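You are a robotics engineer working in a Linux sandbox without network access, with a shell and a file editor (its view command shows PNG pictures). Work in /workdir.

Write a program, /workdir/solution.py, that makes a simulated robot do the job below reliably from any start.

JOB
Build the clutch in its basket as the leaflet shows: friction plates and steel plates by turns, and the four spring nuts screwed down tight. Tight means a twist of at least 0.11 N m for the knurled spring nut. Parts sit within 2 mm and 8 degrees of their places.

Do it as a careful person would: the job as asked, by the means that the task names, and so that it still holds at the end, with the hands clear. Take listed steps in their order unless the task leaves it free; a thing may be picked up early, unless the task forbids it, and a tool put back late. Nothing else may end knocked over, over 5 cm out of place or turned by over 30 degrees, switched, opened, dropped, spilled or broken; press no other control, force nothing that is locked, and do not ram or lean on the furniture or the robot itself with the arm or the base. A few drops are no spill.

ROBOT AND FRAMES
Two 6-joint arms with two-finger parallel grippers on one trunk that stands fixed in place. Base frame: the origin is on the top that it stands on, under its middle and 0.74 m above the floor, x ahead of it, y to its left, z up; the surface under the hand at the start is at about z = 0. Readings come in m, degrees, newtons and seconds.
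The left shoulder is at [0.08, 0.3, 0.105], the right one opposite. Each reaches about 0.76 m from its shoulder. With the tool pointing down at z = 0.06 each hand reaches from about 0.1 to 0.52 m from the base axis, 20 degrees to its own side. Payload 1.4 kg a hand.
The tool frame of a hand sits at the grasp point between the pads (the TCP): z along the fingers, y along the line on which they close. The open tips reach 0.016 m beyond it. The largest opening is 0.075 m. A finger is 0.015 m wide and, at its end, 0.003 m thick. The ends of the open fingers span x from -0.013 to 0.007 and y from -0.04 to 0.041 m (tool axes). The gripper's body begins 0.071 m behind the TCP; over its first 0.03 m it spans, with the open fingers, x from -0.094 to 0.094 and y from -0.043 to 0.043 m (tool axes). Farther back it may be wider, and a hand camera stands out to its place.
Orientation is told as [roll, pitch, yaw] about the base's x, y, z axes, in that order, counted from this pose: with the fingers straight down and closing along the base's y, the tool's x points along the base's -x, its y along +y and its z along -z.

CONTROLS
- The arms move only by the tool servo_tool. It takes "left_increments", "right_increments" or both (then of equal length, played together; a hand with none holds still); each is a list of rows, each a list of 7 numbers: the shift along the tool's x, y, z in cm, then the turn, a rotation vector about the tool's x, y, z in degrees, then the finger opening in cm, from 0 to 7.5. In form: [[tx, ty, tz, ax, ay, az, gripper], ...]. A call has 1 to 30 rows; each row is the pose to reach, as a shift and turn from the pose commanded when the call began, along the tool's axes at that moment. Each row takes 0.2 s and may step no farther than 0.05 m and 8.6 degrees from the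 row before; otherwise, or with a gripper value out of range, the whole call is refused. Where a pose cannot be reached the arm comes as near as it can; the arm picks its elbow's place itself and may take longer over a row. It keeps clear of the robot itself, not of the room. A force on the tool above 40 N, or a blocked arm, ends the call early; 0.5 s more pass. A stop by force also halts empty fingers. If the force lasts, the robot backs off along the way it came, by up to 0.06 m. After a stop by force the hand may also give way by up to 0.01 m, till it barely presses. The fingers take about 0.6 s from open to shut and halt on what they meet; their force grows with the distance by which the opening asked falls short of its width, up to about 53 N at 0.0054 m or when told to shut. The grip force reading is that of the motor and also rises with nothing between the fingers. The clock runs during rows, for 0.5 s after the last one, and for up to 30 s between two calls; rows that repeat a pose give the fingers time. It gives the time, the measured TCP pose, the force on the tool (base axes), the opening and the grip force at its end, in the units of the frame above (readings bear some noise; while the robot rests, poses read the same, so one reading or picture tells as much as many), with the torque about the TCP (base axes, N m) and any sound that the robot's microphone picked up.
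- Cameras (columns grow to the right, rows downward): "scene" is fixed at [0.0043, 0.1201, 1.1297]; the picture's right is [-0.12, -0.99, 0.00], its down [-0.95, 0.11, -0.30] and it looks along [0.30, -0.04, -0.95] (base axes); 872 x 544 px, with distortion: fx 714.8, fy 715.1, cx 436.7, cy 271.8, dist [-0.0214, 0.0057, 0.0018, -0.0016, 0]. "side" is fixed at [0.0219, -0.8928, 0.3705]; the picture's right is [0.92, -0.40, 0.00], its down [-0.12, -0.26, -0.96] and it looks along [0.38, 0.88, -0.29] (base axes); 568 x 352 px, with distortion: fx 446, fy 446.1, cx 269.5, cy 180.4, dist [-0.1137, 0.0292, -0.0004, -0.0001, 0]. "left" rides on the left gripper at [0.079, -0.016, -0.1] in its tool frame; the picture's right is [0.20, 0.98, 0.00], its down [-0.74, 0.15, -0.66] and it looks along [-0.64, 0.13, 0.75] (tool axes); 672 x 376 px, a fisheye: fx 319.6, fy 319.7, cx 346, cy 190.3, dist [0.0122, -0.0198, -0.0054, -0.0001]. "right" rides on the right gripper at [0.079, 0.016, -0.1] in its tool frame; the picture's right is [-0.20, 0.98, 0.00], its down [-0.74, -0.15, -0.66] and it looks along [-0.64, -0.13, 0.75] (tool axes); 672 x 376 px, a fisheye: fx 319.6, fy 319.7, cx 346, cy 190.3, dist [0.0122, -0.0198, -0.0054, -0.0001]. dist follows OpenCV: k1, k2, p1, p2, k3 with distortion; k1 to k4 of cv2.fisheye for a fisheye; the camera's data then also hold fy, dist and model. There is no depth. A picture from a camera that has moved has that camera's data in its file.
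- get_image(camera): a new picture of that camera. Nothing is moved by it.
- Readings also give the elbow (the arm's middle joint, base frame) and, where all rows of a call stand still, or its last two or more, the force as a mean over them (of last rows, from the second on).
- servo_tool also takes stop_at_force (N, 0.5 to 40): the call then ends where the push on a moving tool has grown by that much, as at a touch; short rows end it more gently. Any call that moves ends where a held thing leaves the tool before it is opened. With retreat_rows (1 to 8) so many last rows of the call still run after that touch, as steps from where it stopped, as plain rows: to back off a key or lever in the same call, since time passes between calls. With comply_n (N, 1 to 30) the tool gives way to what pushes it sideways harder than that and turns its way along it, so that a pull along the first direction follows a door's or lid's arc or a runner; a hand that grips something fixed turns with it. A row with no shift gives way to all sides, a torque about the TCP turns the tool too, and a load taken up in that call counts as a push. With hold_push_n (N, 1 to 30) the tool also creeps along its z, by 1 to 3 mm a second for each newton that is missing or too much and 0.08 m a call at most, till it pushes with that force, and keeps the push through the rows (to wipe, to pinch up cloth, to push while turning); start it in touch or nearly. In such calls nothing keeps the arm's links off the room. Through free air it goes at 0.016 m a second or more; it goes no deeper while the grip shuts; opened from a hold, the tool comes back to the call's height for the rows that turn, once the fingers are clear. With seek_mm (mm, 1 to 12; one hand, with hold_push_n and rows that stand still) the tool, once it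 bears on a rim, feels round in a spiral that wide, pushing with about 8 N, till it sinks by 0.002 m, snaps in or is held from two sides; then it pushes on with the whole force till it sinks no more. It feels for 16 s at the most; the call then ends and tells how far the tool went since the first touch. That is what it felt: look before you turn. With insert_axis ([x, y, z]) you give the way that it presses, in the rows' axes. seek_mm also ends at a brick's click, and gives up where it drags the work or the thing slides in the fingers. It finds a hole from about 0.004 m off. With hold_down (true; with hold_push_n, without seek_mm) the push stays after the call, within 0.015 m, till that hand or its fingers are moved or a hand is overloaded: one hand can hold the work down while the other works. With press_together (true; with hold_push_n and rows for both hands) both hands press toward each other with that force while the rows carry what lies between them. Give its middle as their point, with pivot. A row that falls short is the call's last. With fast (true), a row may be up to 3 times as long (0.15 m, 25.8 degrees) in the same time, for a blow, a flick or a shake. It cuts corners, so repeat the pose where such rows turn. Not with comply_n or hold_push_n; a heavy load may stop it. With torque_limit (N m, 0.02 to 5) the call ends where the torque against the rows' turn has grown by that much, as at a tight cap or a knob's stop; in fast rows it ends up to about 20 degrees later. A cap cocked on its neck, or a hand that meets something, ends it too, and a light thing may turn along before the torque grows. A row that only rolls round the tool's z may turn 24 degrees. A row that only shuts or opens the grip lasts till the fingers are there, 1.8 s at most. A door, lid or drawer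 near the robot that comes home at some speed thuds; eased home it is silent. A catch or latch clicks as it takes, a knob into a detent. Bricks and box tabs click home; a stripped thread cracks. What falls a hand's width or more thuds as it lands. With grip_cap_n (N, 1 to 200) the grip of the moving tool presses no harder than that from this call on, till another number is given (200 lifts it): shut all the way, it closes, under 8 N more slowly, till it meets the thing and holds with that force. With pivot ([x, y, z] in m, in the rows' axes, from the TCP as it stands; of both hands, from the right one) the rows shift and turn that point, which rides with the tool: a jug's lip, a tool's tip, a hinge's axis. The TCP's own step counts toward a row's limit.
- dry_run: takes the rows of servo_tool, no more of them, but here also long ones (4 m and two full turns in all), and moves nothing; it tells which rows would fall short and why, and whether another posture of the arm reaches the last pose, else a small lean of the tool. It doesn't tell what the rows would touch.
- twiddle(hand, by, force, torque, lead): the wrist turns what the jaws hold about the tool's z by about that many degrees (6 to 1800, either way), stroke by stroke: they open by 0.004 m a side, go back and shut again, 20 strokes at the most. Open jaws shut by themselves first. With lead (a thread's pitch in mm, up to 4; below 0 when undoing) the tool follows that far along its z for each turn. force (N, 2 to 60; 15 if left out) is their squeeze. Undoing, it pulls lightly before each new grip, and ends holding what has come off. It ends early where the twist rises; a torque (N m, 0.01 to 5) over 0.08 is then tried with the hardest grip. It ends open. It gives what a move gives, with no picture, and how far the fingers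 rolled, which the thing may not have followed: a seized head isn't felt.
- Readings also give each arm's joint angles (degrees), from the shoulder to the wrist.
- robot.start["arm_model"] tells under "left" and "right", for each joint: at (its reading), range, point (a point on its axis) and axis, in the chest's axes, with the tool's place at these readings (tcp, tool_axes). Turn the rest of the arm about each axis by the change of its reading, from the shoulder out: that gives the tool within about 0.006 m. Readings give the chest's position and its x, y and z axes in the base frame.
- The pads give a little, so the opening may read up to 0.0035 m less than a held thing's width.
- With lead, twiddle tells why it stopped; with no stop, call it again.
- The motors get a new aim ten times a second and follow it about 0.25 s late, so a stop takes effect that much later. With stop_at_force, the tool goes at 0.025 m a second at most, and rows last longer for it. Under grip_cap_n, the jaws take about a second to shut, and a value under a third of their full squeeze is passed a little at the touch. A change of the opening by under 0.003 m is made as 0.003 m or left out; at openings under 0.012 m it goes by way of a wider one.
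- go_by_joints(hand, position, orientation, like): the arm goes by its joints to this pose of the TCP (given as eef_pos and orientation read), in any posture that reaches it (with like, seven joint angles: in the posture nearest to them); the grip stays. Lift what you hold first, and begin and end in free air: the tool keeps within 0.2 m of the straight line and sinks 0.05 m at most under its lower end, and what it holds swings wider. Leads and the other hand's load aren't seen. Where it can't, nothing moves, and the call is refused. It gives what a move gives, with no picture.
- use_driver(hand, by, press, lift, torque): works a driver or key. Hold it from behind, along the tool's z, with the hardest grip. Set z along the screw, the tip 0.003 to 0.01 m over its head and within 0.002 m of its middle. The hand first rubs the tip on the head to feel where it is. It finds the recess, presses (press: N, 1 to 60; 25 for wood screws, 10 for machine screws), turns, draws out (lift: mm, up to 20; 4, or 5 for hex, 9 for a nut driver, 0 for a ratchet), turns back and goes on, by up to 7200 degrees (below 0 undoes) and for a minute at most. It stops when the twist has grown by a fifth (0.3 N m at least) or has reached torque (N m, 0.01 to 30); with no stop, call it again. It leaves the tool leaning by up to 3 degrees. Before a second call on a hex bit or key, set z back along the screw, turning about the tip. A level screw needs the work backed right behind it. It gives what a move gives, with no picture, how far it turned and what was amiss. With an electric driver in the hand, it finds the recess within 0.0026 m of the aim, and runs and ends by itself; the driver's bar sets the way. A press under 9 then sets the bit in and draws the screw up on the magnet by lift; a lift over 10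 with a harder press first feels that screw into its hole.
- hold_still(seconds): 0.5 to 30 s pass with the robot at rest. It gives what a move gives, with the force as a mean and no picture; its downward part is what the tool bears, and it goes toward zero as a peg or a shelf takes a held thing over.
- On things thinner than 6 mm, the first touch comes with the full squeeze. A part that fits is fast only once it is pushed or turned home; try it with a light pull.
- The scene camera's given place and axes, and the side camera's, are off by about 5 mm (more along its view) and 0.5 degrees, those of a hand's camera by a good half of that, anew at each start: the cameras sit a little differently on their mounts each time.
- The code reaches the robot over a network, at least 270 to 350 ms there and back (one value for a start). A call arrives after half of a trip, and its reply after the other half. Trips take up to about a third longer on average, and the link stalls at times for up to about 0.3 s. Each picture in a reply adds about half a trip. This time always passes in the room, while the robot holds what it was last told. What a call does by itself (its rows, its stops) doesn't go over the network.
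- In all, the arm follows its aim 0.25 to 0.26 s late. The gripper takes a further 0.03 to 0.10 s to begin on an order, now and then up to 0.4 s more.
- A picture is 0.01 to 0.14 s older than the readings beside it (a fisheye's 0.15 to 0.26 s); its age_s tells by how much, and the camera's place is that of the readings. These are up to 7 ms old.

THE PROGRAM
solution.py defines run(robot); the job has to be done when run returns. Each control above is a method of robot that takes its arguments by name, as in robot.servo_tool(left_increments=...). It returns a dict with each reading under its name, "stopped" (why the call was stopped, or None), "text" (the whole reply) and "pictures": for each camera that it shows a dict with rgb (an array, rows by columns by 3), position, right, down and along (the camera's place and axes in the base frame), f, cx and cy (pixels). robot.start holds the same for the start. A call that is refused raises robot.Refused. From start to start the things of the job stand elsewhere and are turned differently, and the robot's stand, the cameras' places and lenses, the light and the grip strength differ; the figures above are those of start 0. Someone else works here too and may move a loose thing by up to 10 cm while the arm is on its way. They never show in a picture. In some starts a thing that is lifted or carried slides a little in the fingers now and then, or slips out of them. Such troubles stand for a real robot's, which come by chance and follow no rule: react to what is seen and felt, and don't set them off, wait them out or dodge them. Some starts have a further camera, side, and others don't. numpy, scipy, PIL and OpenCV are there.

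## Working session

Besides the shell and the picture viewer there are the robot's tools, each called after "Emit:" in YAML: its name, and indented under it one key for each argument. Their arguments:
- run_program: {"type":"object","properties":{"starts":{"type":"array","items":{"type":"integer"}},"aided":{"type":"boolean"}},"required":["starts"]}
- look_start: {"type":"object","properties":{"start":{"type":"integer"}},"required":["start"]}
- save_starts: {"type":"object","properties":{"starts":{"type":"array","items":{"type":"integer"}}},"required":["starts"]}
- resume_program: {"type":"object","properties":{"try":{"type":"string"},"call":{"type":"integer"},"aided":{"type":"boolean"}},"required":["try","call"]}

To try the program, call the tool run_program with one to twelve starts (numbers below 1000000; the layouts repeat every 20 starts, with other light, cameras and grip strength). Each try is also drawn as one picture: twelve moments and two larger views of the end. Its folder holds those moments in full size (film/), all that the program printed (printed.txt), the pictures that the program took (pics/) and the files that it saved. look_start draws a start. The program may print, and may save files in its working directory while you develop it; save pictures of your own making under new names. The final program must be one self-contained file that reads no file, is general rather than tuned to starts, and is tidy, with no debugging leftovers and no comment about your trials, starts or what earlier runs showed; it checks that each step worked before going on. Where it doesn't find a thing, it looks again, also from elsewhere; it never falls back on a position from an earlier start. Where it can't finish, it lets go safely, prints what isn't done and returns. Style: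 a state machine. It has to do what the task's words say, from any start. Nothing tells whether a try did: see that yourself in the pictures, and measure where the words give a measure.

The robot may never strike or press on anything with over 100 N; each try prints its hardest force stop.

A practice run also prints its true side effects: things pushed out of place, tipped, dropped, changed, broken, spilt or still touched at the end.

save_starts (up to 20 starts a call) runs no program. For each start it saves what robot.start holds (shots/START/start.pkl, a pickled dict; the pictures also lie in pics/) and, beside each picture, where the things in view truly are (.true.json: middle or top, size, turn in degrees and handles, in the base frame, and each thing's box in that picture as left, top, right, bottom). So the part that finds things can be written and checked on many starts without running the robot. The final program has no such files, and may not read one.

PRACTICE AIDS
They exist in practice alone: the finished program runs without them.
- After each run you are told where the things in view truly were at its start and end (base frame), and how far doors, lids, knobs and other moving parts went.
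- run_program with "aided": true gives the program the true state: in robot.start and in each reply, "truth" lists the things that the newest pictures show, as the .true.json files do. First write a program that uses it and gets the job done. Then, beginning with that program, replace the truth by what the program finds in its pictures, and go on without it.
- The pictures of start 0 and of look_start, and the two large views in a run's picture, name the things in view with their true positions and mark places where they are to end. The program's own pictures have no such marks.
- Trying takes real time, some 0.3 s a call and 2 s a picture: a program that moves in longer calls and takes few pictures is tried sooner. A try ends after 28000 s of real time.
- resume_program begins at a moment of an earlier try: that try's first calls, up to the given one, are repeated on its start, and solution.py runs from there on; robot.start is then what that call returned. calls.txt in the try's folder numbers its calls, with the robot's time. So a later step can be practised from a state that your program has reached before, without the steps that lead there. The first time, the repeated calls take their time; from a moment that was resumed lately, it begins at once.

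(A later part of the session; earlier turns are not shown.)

```bash
cd /workdir; ls; ls runs | tail -8; wc -l src/*; cat src/l_job.py
```

```text
dev
pics
runs
shots
solution.py
src
start0
tmp
010_start6
011_start0
011_start1
012_start0
013_start0
014_start0
014_start1
014_start2
   84 src/a_geom.py
  265 src/b_shape.py
  180 src/c_view.py
   59 src/d_hand.py
   66 src/d_kin.py
  121 src/e_arm.py
  100 src/f_calib.py
   86 src/g_world.py
  127 src/h_scene.py
  124 src/i_close.py
  127 src/j_plan.py
  135 src/k_hand.py
  337 src/l_job.py
 1811 total
from k_hand import *


# ---------------------------------------------------------------- the job

class Step:
    """A part and its place. seat: its pose on the anchor; entry: the height over the seat at which
    it starts to engage; drops: the heights over the seat at which it may be let go."""

    def __init__(self, kind, anchor, seat, entry, drops, drop_cost, tolerance):
        self.kind, self.anchor, self.seat, self.entry = kind, anchor, seat, entry
        self.drops, self.drop_cost, self.tolerance = np.array(drops, float), drop_cost, tolerance


def leaflet_steps():
    steps = [Step(SPACER, BASKET, level(z=36), 37, [1, 8, 15, 22, 28], 0.03, 1.0),
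             Step(HUB, BASKET, level(z=40), 30, [1, 6], 0.2, 0.7)]
    height = 44.4
    for kind in (FRICTION, STEEL) * 3 + (FRICTION,):
        seat = level(z=height) if kind is FRICTION else level(z=height - 40)
        steps.append(Step(kind, BASKET if kind is FRICTION else HUB, seat, 70 - height, np.arange(66, 76) - height, 0.2, 0.6))
        height += 3 if kind is FRICTION else 2
    steps += [Step(PRESSURE, HUB, level(z=25.4), 39, [1, 6, 10, 14, 18, 22], 0.06, 0.5),
              Step(BEARING, PRESSURE, level(z=22), 8, [0.5, 2, 4], 0.3, 0.5),
              Step(PIN, BEARING, level(z=6), 13, [0.5, 3, 6], 0.15, 0.4)]
    steps += [Step(SPRING, HUB, level(*post, 44.5), 31, [1, 6, 11, 16], 0.05, 0.5) for post in POSTS]
    return steps + [Step(NUT, HUB, level(*post, 62.5), 7.5, [4], 0, 0.4) for post in POSTS]


class Job:
    """Each state is a method that returns the next one."""

    def __init__(self, robot):
        self.robot = robot
        self.things, self.built = [], []
        self.hands = [Hand(robot, side, self.things) for side in ("left", "right")]
        self.things.append(stands(self.hands))
        self.steps, self.grips = leaflet_steps(), all_grips()
        self.correction = np.eye(4)
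        self.banned, self.troubles = [], 0

    def run(self, state=None):
        state = state or self.set_out
        while state:
            try:
                state = state()
            except Trouble as trouble:
                print(f"{state.__name__}: {trouble}")
                self.troubles += 1
                state = self.recover if self.troubles < 4 and self.built else None

    def of_kind(self, *kinds):
        return [thing for thing in self.things if thing.kind in kinds]

    def loose(self, *kinds):
        return [thing for thing in self.of_kind(*kinds) if thing not in self.built]

    @property
    def step(self):
        return self.steps[len(self.built) - 1]

    def anchor(self, kind):
        return next(thing for thing in self.built if thing.kind is kind)

    def overview(self):
        for hand in self.hands:
            hand.park()
        return Scene(self.robot.get_image(camera="scene")["pictures"]["scene"], self.correction, self.hands)

    def lay_out(self, scene):
        """Finds everything afresh in the scene camera's picture."""
        leaflet = scene.leaflet()
        if leaflet:
            scene.strike_thing(leaflet)
        self.built = scene.large(BASKET, 1)
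        if not leaflet or not self.built:
            raise Trouble("the leaflet or the basket is not to be seen")
        self.things[1:] = [leaflet] + self.built
        self.find_loose(scene)
        for side, kind in ((1, FRICTION), (-1, STEEL)):
            if self.loose(kind):
                pose = scene.tray(side, self.loose(kind))
                self.things += [Thing(TRAYS[side], pose), Thing(FITTINGS[side], pose)]

    def find_loose(self, scene):
        """Brings the loose parts up to date; those that have not stirred keep what is known of them."""
        for thing in self.built + self.of_kind(LEAFLET):
            scene.strike_thing(thing)
        for kind in LARGE + SMALL:
            count, known = kind.count - len(self.of_kind(kind)) + len(self.loose(kind)), self.loose(kind)
            self.things[:] = [thing for thing in self.things if thing not in known]
            for thing in (scene.large if kind in LARGE else scene.small)(kind, count) if count else []:
                self.things.append(next((old for old in known if old.close and norm((old.seen - thing.seen)[:2]) < 3), thing))

    def set_out(self):
        """Clears the scene camera's view and finds the things."""
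        for hand in self.hands:
            hand.rejoin()
            hand.straight(shifted(hand.pose(), 50 * Z), rest=0)
        self.scene = self.overview()
        self.lay_out(self.scene)
        return self.calibrate

    def calibrate(self):
        """Each hand looks at the large parts in several postures, to learn where it truly is."""
        calibration = Calibration(self.hands)
        marks = self.of_kind(BASKET, HUB, FRICTION, STEEL)
        for hand in self.hands:
            near = sorted(self.loose(FRICTION, STEEL, PRESSURE), key=lambda thing: norm(thing.at - hand.chain.base))[:4]
            basket = self.built[0].at + 35 * Z
            views = []
            for target, wish, opening in zip([thing.at for thing in near] + [basket] * 4 + [self.loose(HUB)[0].at + 30 * Z],
                                             [(0, -70), (12, 70), (0, 0), (25, -35), (0, -70), (25, 0), (0, 70), (0, 0), (25, 0)],
                                             [75, 40, 15, 55] + [75] * 5):
                hand.grip = opening
                views.append(hand.look(target, wish=(wish[0], wish[1] * hand.sign), farther=20))
            hand.park()
            calibration.fit_mount(hand, views[:6])
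            for view in views:
                place_view(view)
                known = {sighting[0] for sighting in calibration.sightings[hand]}
                for thing in marks:
                    if in_sight(thing, view):
                        wide = thing not in known or len(calibration.sightings[hand]) < 4
                        found = measure_large(thing.kind, thing.pose, view, *((36, (-8, 0, 8), (-3, 0, 3)) if wide else (15,)))
                        if found.score > GOOD:
                            calibration.add(view, thing, found, RAIL_TOP * (thing.kind in (FRICTION, STEEL)))
                calibration.solve(2)
                for thing in calibration.places:
                    thing.pose = calibration.place(thing)
            if len(calibration.sightings[hand]) < 7:
                raise Trouble(f"the {hand.side} hand's camera made out too little")
        calibration.solve()
        places = [calibration.place(thing) for thing in calibration.places]
        self.correction = self.scene.realigned([thing.seen for thing in calibration.places], [T[:3, 3] for T in places])
        basket = calibration.place(self.built[0])
        self.lay_out(self.overview())
        self.built[0].pose = basket
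        for hand in self.hands:
            hand.margin = 14.0
        return self.choose

    def survey(self):
        self.find_loose(self.overview())
        return self.choose

    def choose(self):
        """Picks the handiest loose part of the kind that is due."""
        if len(self.built) > len(self.steps):
            return None
        pairs = [(thing, hand) for thing in self.loose(self.step.kind) for hand in self.hands]
        if not pairs:
            raise Trouble(f"no {self.step.kind.name} is to be seen")
        self.part, self.hand = min(pairs, key=lambda pair: abs(norm((pair[0].at - pair[1].chain.base)[:2]) - 280))
        return self.inspect

    def inspect(self):
        """Measures the part from close by, with its small neighbours."""
        hand, part = self.hand, self.part
        hand.grip = OPEN
        if part.kind in LARGE:
            view = hand.look(part.at + part.kind.hull[:, 2].mean() * Z, farther=15)
            tilts = (0, 8, 16) if part.kind is PRESSURE else (0,)
            found = measure_large(part.kind, part.pose, view, 12, (-4, 4), (-10, -5, 0, 5, 10), tilts)
            if found.score < GOOD:
                raise Trouble(f"the {part.kind.name} is not where it was")
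            part.pose, part.close = found.pose, True
            return self.plan
        views = [hand.look(part.at)]
        views.append(hand.look(part.at, views))
        for thing in self.loose(*SMALL):
            if norm(thing.at - part.at) < 60:
                found = measure_small(thing.kind, thing.at, views, self.things, 14)
                if found.score > 0.3:
                    thing.pose, thing.close = resting(thing.kind, found.pose, self.of_kind(*TRAYS.values())), True
                elif thing is part:
                    raise Trouble(f"the {part.kind.name} is not where it was")
        return self.plan

    def seat(self):
        return self.anchor(self.step.anchor).pose @ self.step.seat

    def free_spot(self):
        """A bare place on the bench that both hands reach."""
        spots = np.array([[x, y, 6.0] for x in range(120, 211, 15) for y in range(-150, 151, 15)])
        room = gaps([thing for thing in self.things if thing is not self.part], spots[:, None] + 0.0, 60)[1:].min(0)
        return spots[np.argmax(room - 0.05 * np.abs(spots[:, 1]) + 0.02 * spots[:, 0])] * [1, 1, 0]

    def plan(self):
        """Finds a grasp that takes the part to its place, or else to where a better one can be had."""
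        part, step, kind = self.part, self.step, self.part.kind
        things = [thing for thing in self.things if thing is not part]
        turns = turns_of(kind)
        goals = (self.seat() @ level(z=step.drops)[:, None] @ turns).reshape(-1, 4, 4)
        costs = np.repeat((step.drops - step.drops.min()) * step.drop_cost, len(turns))
        self.move = plan_move(self.hands, part, self.grips[kind], things, goals, costs,
                              self.seat()[2, 3] + step.entry + 12, 60 if kind is PIN else 42, self.banned)
        self.final = True
        if not np.isfinite(self.move.cost) and kind in SMALL:
            self.final, spot = False, self.free_spot()
            leeway = {SPRING: 24, PIN: 0}.get(kind, 36)
            for tips in ([tip for tip in range(-36, 37, 12) if abs(tip) <= leeway and leeway], [-90, 90]):
                poses = [frame(about(Y, tip * DEG)) for tip in tips]
                poses = [shifted(T, Z * (0.5 - carry(T, kind.hull)[:, 2].min())) for T in poses]
                if poses and not np.isfinite(self.move.cost):
                    goals = (level(*spot) @ turns @ np.array(poses)[:, None]).reshape(-1, 4, 4)
                    costs = np.repeat((wrap(np.array(tips), 90) / max(leeway, 1)) ** 2, len(turns))
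                    self.move = plan_move(self.hands, part, self.grips[kind], things, goals, costs, 0, 50, self.banned)
        if not np.isfinite(self.move.cost):
            raise Trouble(f"no way to grasp the {kind.name}")
        if self.move.arm is not self.hand:
            self.hand.park()
            self.hand = self.move.arm
        return self.pick

    def pick(self):
        """Looks once more from just above the part, takes it and lifts it."""
        hand, move, part, kind = self.hand, self.move, self.part, self.part.kind
        hand.grip = min(OPEN, move.width + 2 * move.gap)
        hand.travel(hand.eased(move.pick @ move.grip @ frame(p=-38 * Z)))
        view = hand.snap()
        others = hiders(thing for thing in self.of_kind(BASKET, *LARGE) if thing is not part and norm(thing.at - part.at) < 150)
        found = measure_large(kind, move.pick, view, 6, others=others, spread=LOOSE if kind in LARGE else [3, 3, 0.3, 0.02, 0.02, 0.01])
        if found.score < 0.3:
            raise Trouble(f"the {kind.name} is not where it was")
        tool = found.pose @ move.grip
        self.banned.append(tool)
        hand.straight(tool @ frame(p=-18 * Z), pace=0.4)
        hand.arrive(tool)
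        if not hand.squeeze(move.width):
            raise Trouble(f"the fingers missed the {kind.name}")
        hand.take(part, found.pose)
        hand.held[1, 3] = inv(move.grip)[1, 3] if kind in SMALL else hand.held[1, 3]
        hand.straight(shifted(hand.pose(), 35 * Z), pace=0.25)
        if not hand.holds(move.width):
            raise Trouble(f"the {kind.name} slipped out")
        return self.align if self.final else self.set_aside

    def set_aside(self):
        """Puts the part down on a bare place, to take it anew."""
        hand, move = self.hand, self.move
        hand.travel(hand.eased(shifted(move.goal @ inv(hand.held), 25 * Z)))
        hand.arrive(move.goal @ inv(hand.held))
        hand.let_go(move.width + 10)
        self.part.pose, self.part.close = level(*move.goal[:2, 3], 10), False
        self.banned = []
        return self.inspect

    def register(self, view, *kinds):
        """Fits the basket and these built parts in a picture; gives what takes their poses to the hand's frame."""
        hand, basket = self.hand, self.built[0]
        load = [(hand.load.kind.shape, hand.pose() @ hand.held)] if hand.load else []
        found = measure_large(BASKET, basket.pose, view, 9, (-4, 0, 4), others=hiders(self.built[1:]) + load)
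        if found.score < 0.3:
            raise Trouble("the basket is not to be made out")
        offset = found.pose @ inv(basket.pose)
        for thing in [thing for thing in self.built[1:] if thing.kind in kinds]:
            others = [(other.kind.shape, offset @ other.pose) for other in self.built if other is not thing] + load
            found = measure_large(thing.kind, offset @ thing.pose, view, 3, turns=(-6, -3, 0, 3, 6) if thing.kind.period else (0,),
                                  others=others, spread=[1, 1, 0.1, 0.002, 0.002, 0.05 if thing.kind.period else 0.001])
            if found.score > 0.3:
                thing.pose = inv(offset) @ found.pose
        return offset

    def measure_load(self, view):
        hand, kind = self.hand, self.part.kind
        tool = hand.pose()
        found = measure_large(kind, tool @ hand.held, view, 4, spread=LOOSE / 2 if kind in LARGE else [1, 0.5, 0.6, 0.02, 0.05, 0.001])
        if found.score < 0.25:
            raise Trouble(f"the {kind.name} is not to be made out in the fingers")
        hand.held = inv(tool) @ found.pose

    def align(self):
        """Brings the part just over its place, by pictures that show both."""
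        hand, step, kind = self.hand, self.step, self.part.kind
        self.turn = inv(self.seat()) @ self.move.goal
        self.drop, self.turn[2, 3] = self.turn[2, 3], 0
        over = max(step.entry + 2.5, self.drop)
        hand.travel(self.seat() @ level(z=step.entry + 14) @ self.turn @ inv(hand.held))
        for attempt in range(6):
            if not hand.holds(self.move.width):
                raise Trouble(f"the {kind.name} slipped out")
            view = hand.snap()
            self.measure_load(view)
            self.target = self.register(view, step.anchor) @ self.seat() @ self.turn
            foot = carry(hand.held, Z[None] * kind.hull[:, 2].min())[0]
            miss = to_twist(inv(self.target @ level(z=over)) @ hand.pose() @ hand.held)
            aside = carry(inv(self.target) @ hand.pose(), foot[None])[0, :2]
            if attempt and norm(aside) < step.tolerance * (1 + 0.1 * attempt) and abs(miss[2]) < 2 and norm(miss[3:]) < (1 if kind in LARGE else 3) * DEG:
                return self.lower
            hand.settle(self.target @ level(z=over) @ inv(hand.held), foot, 0.7 * step.tolerance)
        raise Trouble(f"the {kind.name} could not be lined up")

    def lower(self):
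        """Lowers the part into its place and lets go."""
        hand, kind = self.hand, self.part.kind
        goal = self.target @ level(z=self.drop) @ inv(hand.held)
        if hand.pose()[2, 3] > goal[2, 3] + 1:
            hand.straight(goal, pace=0.07, free=False)
        self.lag = hand.pose()[2, 3] - goal[2, 3]
        hand.snap()
        if kind is NUT:
            return None
        hand.let_go(self.move.width + 4)
        return self.check

    def check(self):
        """Looks whether the part sits in its place."""
        hand, part = self.hand, self.part
        hand.grip = OPEN
        view = hand.look(self.seat()[:3, 3])
        offset = self.register(view, self.step.anchor)
        others = [(other.kind.shape, offset @ other.pose) for other in self.built]
        found = measure_large(part.kind, offset @ self.seat(), view, 3, (0, 4), others=others,
                              spread=[3, 3, 3, 0.05, 0.05, 0.05 if part.kind.period else 0.001])
        self.miss = to_twist(inv(offset @ self.seat()) @ found.pose)
        part.pose, part.close = self.seat() @ level(*self.miss[:2], 0, self.miss[5]), True
        self.built.append(part)
        self.banned, self.troubles = [], 0
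        return self.survey

    def recover(self):
        """Gets the hand free and clear, to start the step anew."""
        hand = self.hand
        if hand.load and hand.holds(self.move.width):
            hand.straight(shifted(hand.pose(), 30 * Z), pace=0.25)
            hand.rejoin()
            return self.align if self.final else self.set_aside
        hand.let_go(min(OPEN, max(hand.width, self.move.width) + 8) if hand.grip == 0 else hand.grip)
        hand.straight(shifted(hand.pose(), 30 * Z))
        hand.rejoin()
        self.part.close = False
        return self.survey


def run(robot):
    Job(robot).run()
```

```bash
cd /workdir; cat src/k_hand.py src/j_plan.py
```

```text
from j_plan import *


# ---------------------------------------------------------------- an arm at work

class Trouble(Exception):
    """A step did not go as it should."""


STANCES = np.array(np.meshgrid([0, 12, 25, 38], [-20, 0, 20], np.arange(-105, 106, 35), [170, 205, 250])).reshape(4, -1)


class Hand(Arm):
    """An arm that finds its way among the things on the bench, looks at them and carries them."""

    def __init__(self, robot, side, things):
        super().__init__(robot, side)
        self.things = things
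        self.load, self.held = None, None  # the part in the fingers, and its pose in the tool's frame
        self.margin = 35.0
        self.parked = False

    def obstacles(self):
        return [thing for thing in self.things if thing is not self.load]

    def cloud(self):
        points = hand_cloud(max(self.width, self.grip))[0]
        return np.vstack([points, carry(self.held, self.load.kind.hull)]) if self.load else points

    def go(self, path, **options):
        self.parked = False
        if not self.follow(path, **options):
            raise Trouble(f"the {self.side} arm stopped short: {self.reply['stopped'] or 'out of its reach'}")

    def straight(self, goal, **options):
        self.go(self.eased(between(self.pose(), goal, np.linspace(0.2, 1, 5))), **options)

    def arrive(self, goal, pace=0.2):
        """Goes straight to a pose, and makes up what it has fallen short by; gives what is left."""
        self.straight(goal, pace=pace, free=False)
        for _ in range(2):
            if norm(goal[:3, 3] - self.pose()[:3, 3]) > 1.3:
                self.straight(goal, pace=pace)
        return goal[:3, 3] - self.pose()[:3, 3]

    def travel(self, goal):
        """Goes to a pose in an arc over whatever is in between."""
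        start = self.pose()
        way = to_twist(inv(start) @ goal)
        count = 4 + int(max(norm(way[:3]) / 15, norm(way[3:]) / (7 * DEG)))
        path = self.pose(np.linspace(self.q, self.joints(goal), count))
        out = (path[:, :3, 3] - self.chain.base) * [1, 1, 0]
        bulge = np.clip(215 - norm(out), 0, 8 * np.minimum(np.arange(count), np.arange(count)[::-1]))
        path = shifted(path, unit(out) * bulge[:, None])
        lifts = np.arange(0, 190, 10.0)
        raised = self.eased(shifted(path[:, None], lifts[:, None] * Z))
        room = gaps(self.obstacles(), carry(raised, self.cloud()), self.margin + 6 * bool(self.load)).min(0)
        heights = path[:, 2, 3] + lifts[room.argmax(1)]
        heights = np.maximum.reduce([heights, np.r_[heights[1:], 0], np.r_[0, heights[:-1]]])
        for _ in range(count * count):
            heights[1:-1] = np.maximum(heights[1:-1], (heights[2:] + heights[:-2]) / 2)
        path[:, 2, 3] = heights
        path, pace = self.eased(path), 0.7 if self.load else 1.0
        if heights[0] > start[2, 3] + 8:
            self.straight(path[0], pace=pace, rest=0)
        if heights[-1] > goal[2, 3] + 8:
            self.go(path, pace=pace, rest=0)
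            self.straight(goal, pace=0.5)
        else:
            self.go(np.concatenate([path[:-1], [goal]]), pace=pace)

    def facing(self, target, lean=0, sway=0, roll=0):
        heading = np.arctan2(*(target - self.chain.base)[1::-1])
        return about(Z, heading) @ about(Y, -lean * DEG) @ about(X, sway * DEG) @ about(Z, roll * DEG) @ DOWN

    def park(self):
        if not self.parked:
            spot = np.array([20, self.sign * 540, 170.0])
            self.travel(self.eased(frame(self.facing(spot, 10), spot)))
            self.parked = True

    def snap(self):
        return take_view(self, self.robot.get_image(camera=self.side)["pictures"][self.side])

    def look(self, target, unlike=(), wish=None, farther=0):
        """Takes a picture of a point: steeply and from another side than the given views, or as wished."""
        lean, sway, roll, distance = STANCES
        R = self.facing(target, lean, sway, roll)
        sight = R @ unit(np.array([-0.45, 0.09 * self.sign, 0.89]))
        eyes = target - sight * (distance + farther)[:, None]
        poses = frame(R, eyes - R @ self.eye()[:3, 3])
        costs = 0.2 * awkwardness(self, poses, 50) + (distance - 170) / 60
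        if wish is None:
            costs += (np.arccos(-sight[:, 2]) / (45 * DEG)) ** 2 + 0.15 * norm(self.joints(poses) - self.q) + np.abs(sway) / 80
        else:
            costs += np.abs(lean - wish[0]) / 15 + np.abs(roll - wish[1]) / 35 + np.abs(sway) / 10
        for view in unlike:
            costs += np.maximum(45 - np.arccos(np.clip(sight @ unit(target - view.pose[:3, 3]), -1, 1)) / DEG, 0) / 10
        rays = target + (eyes - target)[:, None] * np.linspace(0.12, 0.8, 18)[:, None]
        tall = [thing for thing in self.things if thing.kind not in SMALL and norm((thing.at - target)[:2]) > 20]
        costs += 0.3 * (8 - gaps(tall, rays, 8).min(0))
        costs[gaps(self.obstacles(), carry(poses, self.cloud()), self.margin).min(0) < self.margin] = np.inf
        if not np.isfinite(costs.min()):
            raise Trouble(f"the {self.side} hand cannot look at {target.round()}")
        self.travel(poses[costs.argmin()])
        return self.snap()

    def settle(self, goal, point, tolerance):
        """Comes down to a pose, and again from above until this point of the tool is near enough its place."""
        for attempt in range(6):
            if attempt or self.pose()[2, 3] < goal[2, 3] + 4:
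                self.straight(shifted(goal, 7 * Z), pace=0.25, rest=0)
            self.straight(goal, pace=0.12)
            miss = (carry(goal, point[None]) - carry(self.pose(), point[None]))[0]
            if norm(miss[:2]) < tolerance * (1 + 0.1 * attempt) and abs(miss[2]) < 1.5:
                return

    def squeeze(self, width):
        """Shuts the fingers gently on something this wide; tells whether they hold it."""
        self.set_grip(width + 2, 2)
        self.set_grip(0, 4)
        return self.holds(width)

    def holds(self, width):
        return self.grip == 0 and -4.5 < self.width - width < 2

    def take(self, thing, pose):
        self.load, self.held, self.bare_sag = thing, inv(self.pose()) @ pose, self.sag

    def let_go(self, opening):
        """Opens the fingers and draws them straight back."""
        self.set_grip(opening, 6)
        if self.load:
            self.load, self.sag = None, self.bare_sag
        self.straight(self.pose() @ frame(p=-25 * Z), pace=0.25)
from i_close import *


# ---------------------------------------------------------------- choosing a grasp

def side_grips(kind, width, low, high, tilts, places=(level(),), step=2.0, extra=0.0):
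    """Ways to pinch a part across the y axis of each place, on the line from low to high along its z.

    Each is the tool's pose in the part's frame, the part's width there, and a cost.
    """
    grips, line = [], np.linspace(low, high, 17)[:, None] * Z
    offsets = np.stack(np.meshgrid(np.arange(-4, 5, 2), 0, np.arange(TIP - 13.5, TIP + 7, step)), -1).reshape(-1, 3)
    fingers = np.vstack([hand_points(width)[0], hand_points(width + 6)[0]])
    for tilt in tilts:
        tools = frame(about(Y, tilt * DEG) @ DOWN, Z * (low + high) / 2) @ frame(p=-offsets)
        x, _, z = np.moveaxis(carry(inv(tools), line), -1, 0)
        inside = np.minimum.reduce([TIP + 1 - z, FINGER_BACK - x, 0.72 * (x - np.interp(-z, -FINGER[:, 0], FINGER[:, 1]))])
        hold = np.clip(inside / 3.5, 0, 1).mean(1) * (high - low) / min(high - low, 10)
        costs = 2.5 * np.maximum(1 - hold, 0) + 0.02 * np.abs(offsets[:, 0]) + 0.01 * np.abs(offsets[:, 2] - 9) + extra
        for place in places:
            good = (hold > 0.33) & (kind.shape.distance(carry(place @ tools, fingers)).min(1) > -0.9)
            grips += [(place @ tool, width, cost) for tool, cost in zip(tools[good], costs[good])]
    return grips


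def rim_grips(kind, inner, outer, thick, turn, extra=0.0):
    places = [level(yaw=turn * DEG) @ level((inner + outer) / 2, yaw=side * np.pi / 2) for side in (1, -1)]
    return [grip for grip in side_grips(kind, outer - inner, 0, thick, range(-20, 21, 10), places, 1.0, extra)
            if carry(grip[0], Z[None] * TIP)[0, 2] > -4.5]


def round_grips(kind, low, high, step=2.0):
    return side_grips(kind, 2 * kind.radius, low, high, range(-90, 91, 10), step=step)


def end_grips(kind):
    across = frame(np.array([Y, Z, X]).T)
    return side_grips(kind, 2 * kind.hull[:, 2].max(), -kind.radius + 1, kind.radius - 1, [0], [across, FLIP @ across], extra=0.5)


def all_grips():
    return {
        SPACER: round_grips(SPACER, -4, 4, 1.0),
        HUB: side_grips(HUB, 68, 38, 56, range(-30, 31, 10), [level(yaw=45 * DEG)], 4.0),
        FRICTION: rim_grips(FRICTION, 41.9, 60, 3, 0) + rim_grips(FRICTION, 41.9, 53.3, 3, 30, 0.5),
        STEEL: rim_grips(STEEL, 38.35, 53, 2, 0),
        PRESSURE: side_grips(PRESSURE, 35.2, 10, 24, range(-30, 31, 10), level(yaw=np.arange(0, 90, 15) * DEG), 3.0),
        BEARING: round_grips(BEARING, -6, 6),
        PIN: round_grips(PIN, 0, 11),
        SPRING: round_grips(SPRING, -10, 10) + end_grips(SPRING),
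        NUT: round_grips(NUT, -6, 6) + end_grips(NUT)}


def turns_of(kind):
    return level(yaw=np.arange(0, 2 * np.pi - 0.01, kind.period or 15 * DEG))


def hand_cloud(*widths):
    """Points on the hand at these openings, and the further room that each point needs."""
    fingers = np.vstack([hand_points(width)[0] for width in widths])
    body = hand_points(widths[0])[1]
    return np.vstack([fingers, body]), np.r_[np.zeros(len(fingers)), np.full(len(body), 6.0)]


def awkwardness(arm, tools, steepest):
    """The cost of poses for their lean and for the arm's posture; infinite where it cannot take them."""
    lean = np.arccos(np.clip(-tools[..., 2, 2], -1, 1)) / DEG
    costs = np.full(lean.shape, np.inf)
    tried = lean < steepest
    if tried.any():
        poses = tools[tried]
        camera = (poses @ arm.mount)[:, :3, 3]
        wrist = poses[:, :3, 3] - poses[:, :3, :3] @ arm.chain.hand
        room = np.minimum(norm((camera - arm.chain.base)[:, :2]) - np.interp(camera[:, 2], [100, 160], [165, 125]),
                          norm((wrist - arm.chain.base)[:, :2]) - 135)
        costs[tried] = (lean[tried] / 38) ** 2 + arm.strain(poses) + np.where(room > 0, np.maximum(25 - room, 0) / 50, np.inf)
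    return costs


def crowding(things, tools, widths, least, ample):
    """The cost of poses for what is near the hand; infinite where less than the least room is left."""
    points, slack = hand_cloud(*widths)
    room = gaps(things, carry(tools, points) + 1.5 * Z, ample, slack)
    return np.where(room.min(0) > least, (((ample - room) / (ample - least)) ** 2).sum(0), np.inf)


class Move:
    """A part's way in one grasp: pick and goal are its poses, grip is the tool's pose in its frame."""

    def __init__(self, cost, arm=None, pick=None, grip=None, width=None, gap=None, goal=None):
        self.cost, self.arm, self.pick, self.grip, self.width, self.gap, self.goal = cost, arm, pick, grip, width, gap, goal


def plan_move(arms, thing, grips, things, goals, goal_costs, hover, steepest, banned=()):
    """The cheapest grasp that suits both where the part is and one of its goal poses."""
    picks = thing.pose @ turns_of(thing.kind)
    if thing.kind in SMALL and thing.kind is not PIN:
        picks = np.concatenate([picks, picks @ FLIP])
    tools, widths, own = map(np.array, zip(*grips))
    options = []
    for arm in arms:
        taking = awkwardness(arm, picks @ tools[:, None], 50) + own[:, None]
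        for tool in banned:
            apart = to_twist(inv(tool) @ picks @ tools[:, None])
            taking += 1.5 * ((norm(apart[..., :3]) < 15) & (norm(apart[..., 3:]) < 25 * DEG))
        usable = np.isfinite(taking).any(1)
        giving = awkwardness(arm, goals @ tools[usable, None], steepest) + goal_costs
        options += [(take.min() + give.min(), arm, k, take, give) for k, take, give in zip(np.flatnonzero(usable), taking[usable], giving)]
    best = Move(np.inf)
    for bound, arm, k, take, give in sorted(options, key=lambda option: option[0]):
        if bound >= best.cost:
            break
        choices = []
        for gap, extra in ((min(6, (OPEN - widths[k]) / 2), 0), (3, 0.6)):
            tried = np.flatnonzero(take + give.min() + extra < best.cost)
            if len(tried):
                costs = take[tried] + extra + crowding(things, picks[tried] @ tools[k], (widths[k] + 2 * gap, widths[k]), 1.8, 4.5)
                choices.append((costs.min(), gap, tried[costs.argmin()]))
        cost, gap, pick = min(choices)
        tried = np.flatnonzero(give + cost < best.cost)
        if len(tried):
            placed = goals[tried] @ tools[k]
            raised = shifted(placed, np.maximum(hover - goals[tried, 2, 3], 0)[:, None] * Z)
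            costs = cost + give[tried] + arm.strain(raised) + crowding(things, placed, (widths[k] + 4, widths[k]), 0.6, 2.5)
            if costs.min() < best.cost:
                best = Move(costs.min(), arm, picks[pick], tools[k], widths[k], gap, goals[tried[costs.argmin()]])
    return best
```

```bash
cd /workdir; cat src/a_geom.py src/b_shape.py
```

```text
import cv2
import numpy as np
from scipy.spatial.transform import Rotation as Rot

DEG = np.pi / 180
X, Y, Z = np.eye(3)
DOWN = np.diag([-1.0, 1.0, -1.0])  # the tool's axes with the fingers straight down


# ---------------------------------------------------------------- geometry
# Lengths are in mm, angles in radians, poses are 4 x 4 matrices or stacks of them.

def frame(R=np.eye(3), p=(0, 0, 0)):
    R, p = np.asarray(R, float), np.asarray(p, float)
    T = np.zeros(np.broadcast_shapes(R.shape[:-2], p.shape[:-1]) + (4, 4))
    T[..., :3, :3], T[..., :3, 3], T[..., 3, 3] = R, p, 1
    return T


def rotation(vector):
    vector = np.asarray(vector, float)
    return Rot.from_rotvec(vector.reshape(-1, 3)).as_matrix().reshape(vector.shape + (3,))


def about(axis, angle):
    return rotation(np.asarray(angle, float)[..., None] * axis)


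def level(x=0.0, y=0.0, z=0.0, yaw=0.0):
    return frame(about(Z, yaw), np.stack(np.broadcast_arrays(x, y, z), -1))


def inv(T):
    R = np.swapaxes(T[..., :3, :3], -1, -2)
    return frame(R, -(R @ T[..., :3, 3:])[..., 0])


def carry(T, points):
    return points @ np.swapaxes(T[..., :3, :3], -1, -2) + T[..., None, :3, 3]


def from_twist(d):
    return frame(rotation(d[..., 3:]), d[..., :3])


def to_twist(T):
    turn = Rot.from_matrix(T[..., :3, :3].reshape(-1, 3, 3)).as_rotvec()
    return np.concatenate([T[..., :3, 3], turn.reshape(T.shape[:-2] + (3,))], -1)


def shifted(T, by):
    return frame(p=by) @ T


def between(A, B, share):
    """Poses on the straight way from A to B."""
    return A @ from_twist(np.asarray(share, float)[..., None] * to_twist(inv(A) @ B))


def norm(v):
    return np.linalg.norm(v, axis=-1)


def unit(v):
    return v / (norm(v)[..., None] + 1e-12)


def wrap(angle, period=2 * np.pi):
    return (angle + period / 2) % period - period / 2


def yaw_of(T):
    return np.arctan2(T[..., 1, 0] - T[..., 0, 1], T[..., 0, 0] + T[..., 1, 1])


def tilt_of(T):
    return np.arccos(np.clip(T[..., 2, 2], -1, 1))


def tipped(axis):
    """The shortest rotation that takes z to this axis."""
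    normal = np.cross(Z, axis)
    normal = np.where(norm(normal)[..., None] < 1e-9, X, unit(normal))
    return rotation(normal * np.arccos(np.clip(unit(axis)[..., 2:], -1, 1)))
from a_geom import *


# ---------------------------------------------------------------- shapes

class Shape:
    """A thing's edges, to look for in pictures, and its solids, which hide and obstruct."""

    def __init__(self):
        self.points, self.tangents = np.zeros((0, 3)), np.zeros((0, 3))
        self.walls, self.blocks = [], []
        self.tubes = np.zeros((0, 10))

    def add(self, points, tangents):
        self.points = np.vstack([self.points, points])
        self.tangents = np.vstack([self.tangents, unit(np.broadcast_to(tangents, points.shape))])

    def line(self, a, b, count, turn=0.0):
        a, b = np.array([a, b], float) @ about(Z, turn * DEG).T
        self.add(a + (b - a) * (np.arange(count)[:, None] + 0.5) / count, b - a)

    def ring(self, radius, z, count, centre=(0, 0), span=(0, 360)):
        R = about(Z, (span[0] + (span[1] - span[0]) * (np.arange(count) + 0.5) / count) * DEG)
        self.add(R[..., 0] * radius + [*centre, z], R[..., 1])

    def wall(self, radius, low, high, count, centre=(0, 0)):
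        """The outline of an upright cylinder, which depends on the viewpoint."""
        self.walls.append((radius, low, high, count, np.array(centre, float)))

    def tube(self, inner, outer, low, high, centre=(0, 0), teeth=(0, 0, 0)):
        """teeth: their number, the angle of the first and their half width (below 0 for gaps)."""
        self.tubes = np.vstack([self.tubes, [*centre, inner, outer, low, high, teeth[0], teeth[1] * DEG, teeth[2], 0]])

    def block(self, middle, half):
        self.blocks.append((np.array(middle, float), np.array(half, float)))

    def edges(self, eye):
        points, tangents = [self.points], [self.tangents]
        for radius, low, high, count, centre in self.walls:
            way = eye[:2] - centre
            if norm(way) > radius * 1.2:
                for sign in (1, -1):
                    angle = np.arctan2(way[1], way[0]) + sign * np.arccos(radius / norm(way))
                    foot = np.r_[centre + radius * np.array([np.cos(angle), np.sin(angle)]), low]
                    points.append(foot + Z * (high - low) * (np.arange(count)[:, None] + 0.5) / count)
                    tangents.append(np.tile(Z, (count, 1)))
        return np.vstack(points), np.vstack(tangents)

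    @staticmethod
    def off_teeth(tube, x, y):
        count, first, half = tube[6:9]
        aside = np.hypot(x, y) * np.abs(np.sin(wrap(np.arctan2(y, x) - first, 2 * np.pi / count)))
        return np.sign(half) * aside - half

    def hides(self, points, eye, skin=0.3):
        hidden = np.zeros(len(points), bool)
        way = eye - points
        flat = (way[:, :2] ** 2).sum(1) + 1e-9
        for tube in self.tubes:
            start = points[:, :2] - tube[:2]
            nearest = -(start * way[:, :2]).sum(1) / flat
            miss = ((start + nearest[:, None] * way[:, :2]) ** 2).sum(1)
            inner, outer = (np.sqrt(np.maximum(r ** 2 - miss, 0) / flat)
                            for r in (tube[2] + skin * (tube[2] > 0), tube[3] - skin))
            ends = np.sort((tube[4:6, None] + [[skin], [-skin]] - points[:, 2]) / (way[:, 2] + 1e-9), 0)
            low = np.maximum(np.maximum(ends[0], 0), nearest - outer)
            high = np.minimum(np.minimum(ends[1], 1), nearest + outer)
            for enter, leave in ((low, np.minimum(high, nearest - inner)), (np.maximum(low, nearest + inner), high)):
                hit = leave > enter
                if tube[6] and hit.any():
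                    at = start[hit] + np.linspace(enter[hit], leave[hit], 4)[..., None] * way[hit, :2]
                    hit[hit] = (self.off_teeth(tube, at[..., 0], at[..., 1]) < -skin).any(0)
                hidden |= hit
        return hidden

    def distance(self, points):
        """How far points lie outside the solids; below 0 inside."""
        def join(*gaps):
            return np.sqrt(sum(np.maximum(gap, 0) ** 2 for gap in gaps)) + np.minimum(np.maximum.reduce(gaps), 0)

        least = np.full(points.shape[:-1], np.inf)
        for tube in self.tubes:
            x, y = points[..., 0] - tube[0], points[..., 1] - tube[1]
            radius = np.hypot(x, y)
            gaps = [np.maximum(radius - tube[3], tube[2] - radius) if tube[2] else radius - tube[3],
                    np.maximum(points[..., 2] - tube[5], tube[4] - points[..., 2])]
            if tube[6]:
                gaps.append(self.off_teeth(tube, x, y))
            least = np.minimum(least, join(*gaps))
        for middle, half in self.blocks:
            least = np.minimum(least, join(*np.moveaxis(np.abs(points - middle) - half, -1, 0)))
        return least


def around(radius, first, count):
    return about(Z, (first + np.arange(count) * 360 / count) * DEG)[:, :2, 0] * radius


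POSTS = around(29.05, 45, 4)


def basket_shape():
    s = Shape()
    for turn in range(0, 360, 90):
        s.line((75, -75, 8.5), (75, 75, 8.5), 24, turn)
    for bolt in around(84.85, 45, 4):
        s.ring(5.95, 12.9, 10, bolt)
        s.tube(0, 6, 0, 13, bolt)
    s.ring(61.05, 27.1, 60)
    for turn in range(0, 360, 60):
        for radius, z, gap in ((61.1, 70, 9.1), (58, 70, 9.1), (54.95, 66.9, 7.4), (54.95, 32, 7.4)):
            end, slot = np.arcsin(np.array([gap, 7.4]) / radius) / DEG
            angles = np.array([end, 20 + slot / 3, 40 - slot / 3, 60 - end])
            corners = about(Z, angles * DEG)[..., 0] * radius + Z * z
            for a, b in zip(corners, corners[1:]):
                s.line(a, b, 4, turn)
        for y in (-7.4, 7.4):
            for x in (60.65, 54.45):
                s.line((x, y, 34), (x, y, 65), 8, turn)
    s.wall(8.5, 32, 66, 10)
    s.ring(6.5, 69, 16)
    s.ring(8.5, 32, 16)
    s.block((0, 0, 5), (75, 75, 5))
    s.tube(0, 61.05, 0, 32)
    s.tube(0, 68, 14, 24)
    s.tube(55.2, 60.8, 0, 66.9, teeth=(6, 0, -7.6))
    s.tube(58, 60.8, 66, 70, teeth=(6, 0, -9.1))
    s.tube(0, 8.5, 0, 66)
    s.tube(0, 6.5, 65, 69)
    return s


def hub_shape():
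    s = Shape()
    s.ring(53, 4.4, 80)
    for turn in range(15, 360, 30):
        for y in (-5.7, 5.7):
            s.line((40.95, y, 5.4), (40.95, y, 20), 5, turn)
        s.line((40.95, -5.7, 4.4), (40.95, 5.7, 4.4), 3, turn)
        s.ring(37.65, 25.4, 3, span=(turn + 9, turn + 21))
    s.ring(13, 36.2, 30)
    s.ring(8.7, 36.2, 24)
    s.ring(13, 25.4, 24)
    s.wall(13, 25.4, 36.2, 3)
    for post in POSTS:
        s.wall(4.94, 25.4, 55, 10, post)
        s.ring(4.94, 56.5, 10, post)
        s.ring(4.94, 25.4, 10, post)
        s.wall(2.55, 56.5, 62, 4, post)
        s.ring(1.55, 64, 6, post)
        s.tube(0, 4.94, 25, 56.5, post)
        s.tube(0, 2.55, 56, 63, post)
    s.tube(0, 53, 0, 4.4)
    s.tube(0, 37.65, 0, 25.4)
    s.tube(37, 40.95, 0, 21, teeth=(12, 15, 5.7))
    s.tube(8.7, 13, 25, 36.2)
    return s


def friction_shape():
    s = Shape()
    for turn in range(0, 360, 60):
        s.ring(53.3, 3, 14, span=(turn + 8, turn + 52))
        s.line((60, -6.5, 3), (60, 6.5, 3), 4, turn)
        for y in (-6.5, 6.5):
            s.line((52.3, y, 3), (60, y, 3), 3, turn)
    s.ring(42.3, 3, 80)
    s.tube(42.3, 53.3, 0, 3)
    s.tube(53, 60, 0, 3, teeth=(6, 0, 6.5))
    return s


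def steel_shape():
    s = Shape()
    s.ring(53, 2, 100)
    for turn in range(0, 360, 30):
        s.ring(41.9, 2, 5, span=(turn + 7, turn + 23))
        s.line((38.35, -3.35, 2), (38.35, 3.35, 2), 3, turn)
        for y in (-3.35, 3.35):
            s.line((41.4, y, 2), (38.85, y, 2), 2, turn)
    s.tube(41.9, 53, 0, 2)
    s.tube(38.35, 42, 0, 2, teeth=(12, 0, 3.35))
    return s


def pressure_shape():
    s = Shape()
    s.ring(53, 7.9, 100)
    s.ring(53, 0, 100)
    s.ring(17.6, 24, 30)
    s.ring(14.3, 24, 30)
    s.ring(17.6, 7.9, 30)
    s.ring(14.3, 16, 24)
    s.wall(17.6, 7.9, 24, 5)
    for post in POSTS:
        s.ring(5.5, 7.9, 14, post)
    s.tube(0, 53, 0, 7.9)
    s.tube(14.3, 17.6, 7, 24)
    s.tube(0, 17.6, 7, 16)
    return s


def bush_shape(inner, outer, half, marks=(), rounded=0.0):
    """A round part with a bore, the same way up or down; its origin is its middle."""
    s = Shape()
    for z in (rounded - half, half - rounded):
        s.ring(outer - 0.2 * rounded, z, 36)
        for radius in (inner, *marks):
            s.ring(radius, z, 12 + int(radius * 1.5))
    s.wall(outer - 0.2 * rounded, rounded - half, half - rounded, int(half))
    s.tube(inner - 0.3, outer, -half + 0.8 * rounded, half - 0.8 * rounded)
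    return s


def pin_shape():
    s = Shape()
    s.ring(7.3, 11.1, 28)
    s.ring(7.3, 0, 28)
    s.ring(3.4, -13, 14)
    s.wall(7.3, 0, 11.1, 8)
    s.wall(3.4, -13, 0, 8)
    s.tube(0, 7.4, 0, 11.2)
    s.tube(0, 3.4, -13, 1)
    return s


PITCH = 144.0  # between the plates on a tray
TRAY_TOP, RAIL_TOP = 9.0, 17.0


def tray_shape(side):
    """The origin lies amid the four pairs of rails; side is 1 for the left tray and -1 for the right."""
    s = Shape()
    corners = np.array([[139, 139, TRAY_TOP], [139, -195, TRAY_TOP], [-139, -195, TRAY_TOP], [-139, 139, TRAY_TOP]])
    for a, b in zip(corners * [1, side, 1], np.roll(corners, 1, 0) * [1, side, 1]):
        s.line(a, b, 40)
    s.block((0, -28 * side, 0), (139, 167, TRAY_TOP))
    return s


def fittings_shape(side):
    """The rails on a tray, with the pegs for the springs or the socket for the pin."""
    s = Shape()
    for x in (-PITCH / 2, PITCH / 2):
        for y in np.add.outer([-PITCH / 2, PITCH / 2], [-29, 29]).flat:
            s.block((x, y, 0), (57, 4, RAIL_TOP))
            for edge in (y - 4, y + 4):
                s.line((x - 57, edge, RAIL_TOP), (x + 57, edge, RAIL_TOP), 10)
    for x, y, radius, top in [(-115 + 46 * k, -168, 4.5, 23) for k in range(4)] if side > 0 else [(121, 172, 8, 30)]:
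        s.tube(0, radius, 0, top, (x, y))
        s.ring(radius, top, 12, (x, y))
    return s


LEAFLET_LEAN = 30 * DEG


def leaflet_shape():
    """The card's face, with z up along it from the middle of its foot, and what stands behind it."""
    s = Shape()
    s.line((0, -210, 0), (0, 210, 0), 80)
    for y in (-210, 210):
        s.line((0, y, 0), (0, y, 297), 40)
    s.block((90, 0, 148.5), (90, 210, 148.5))
    return s
```

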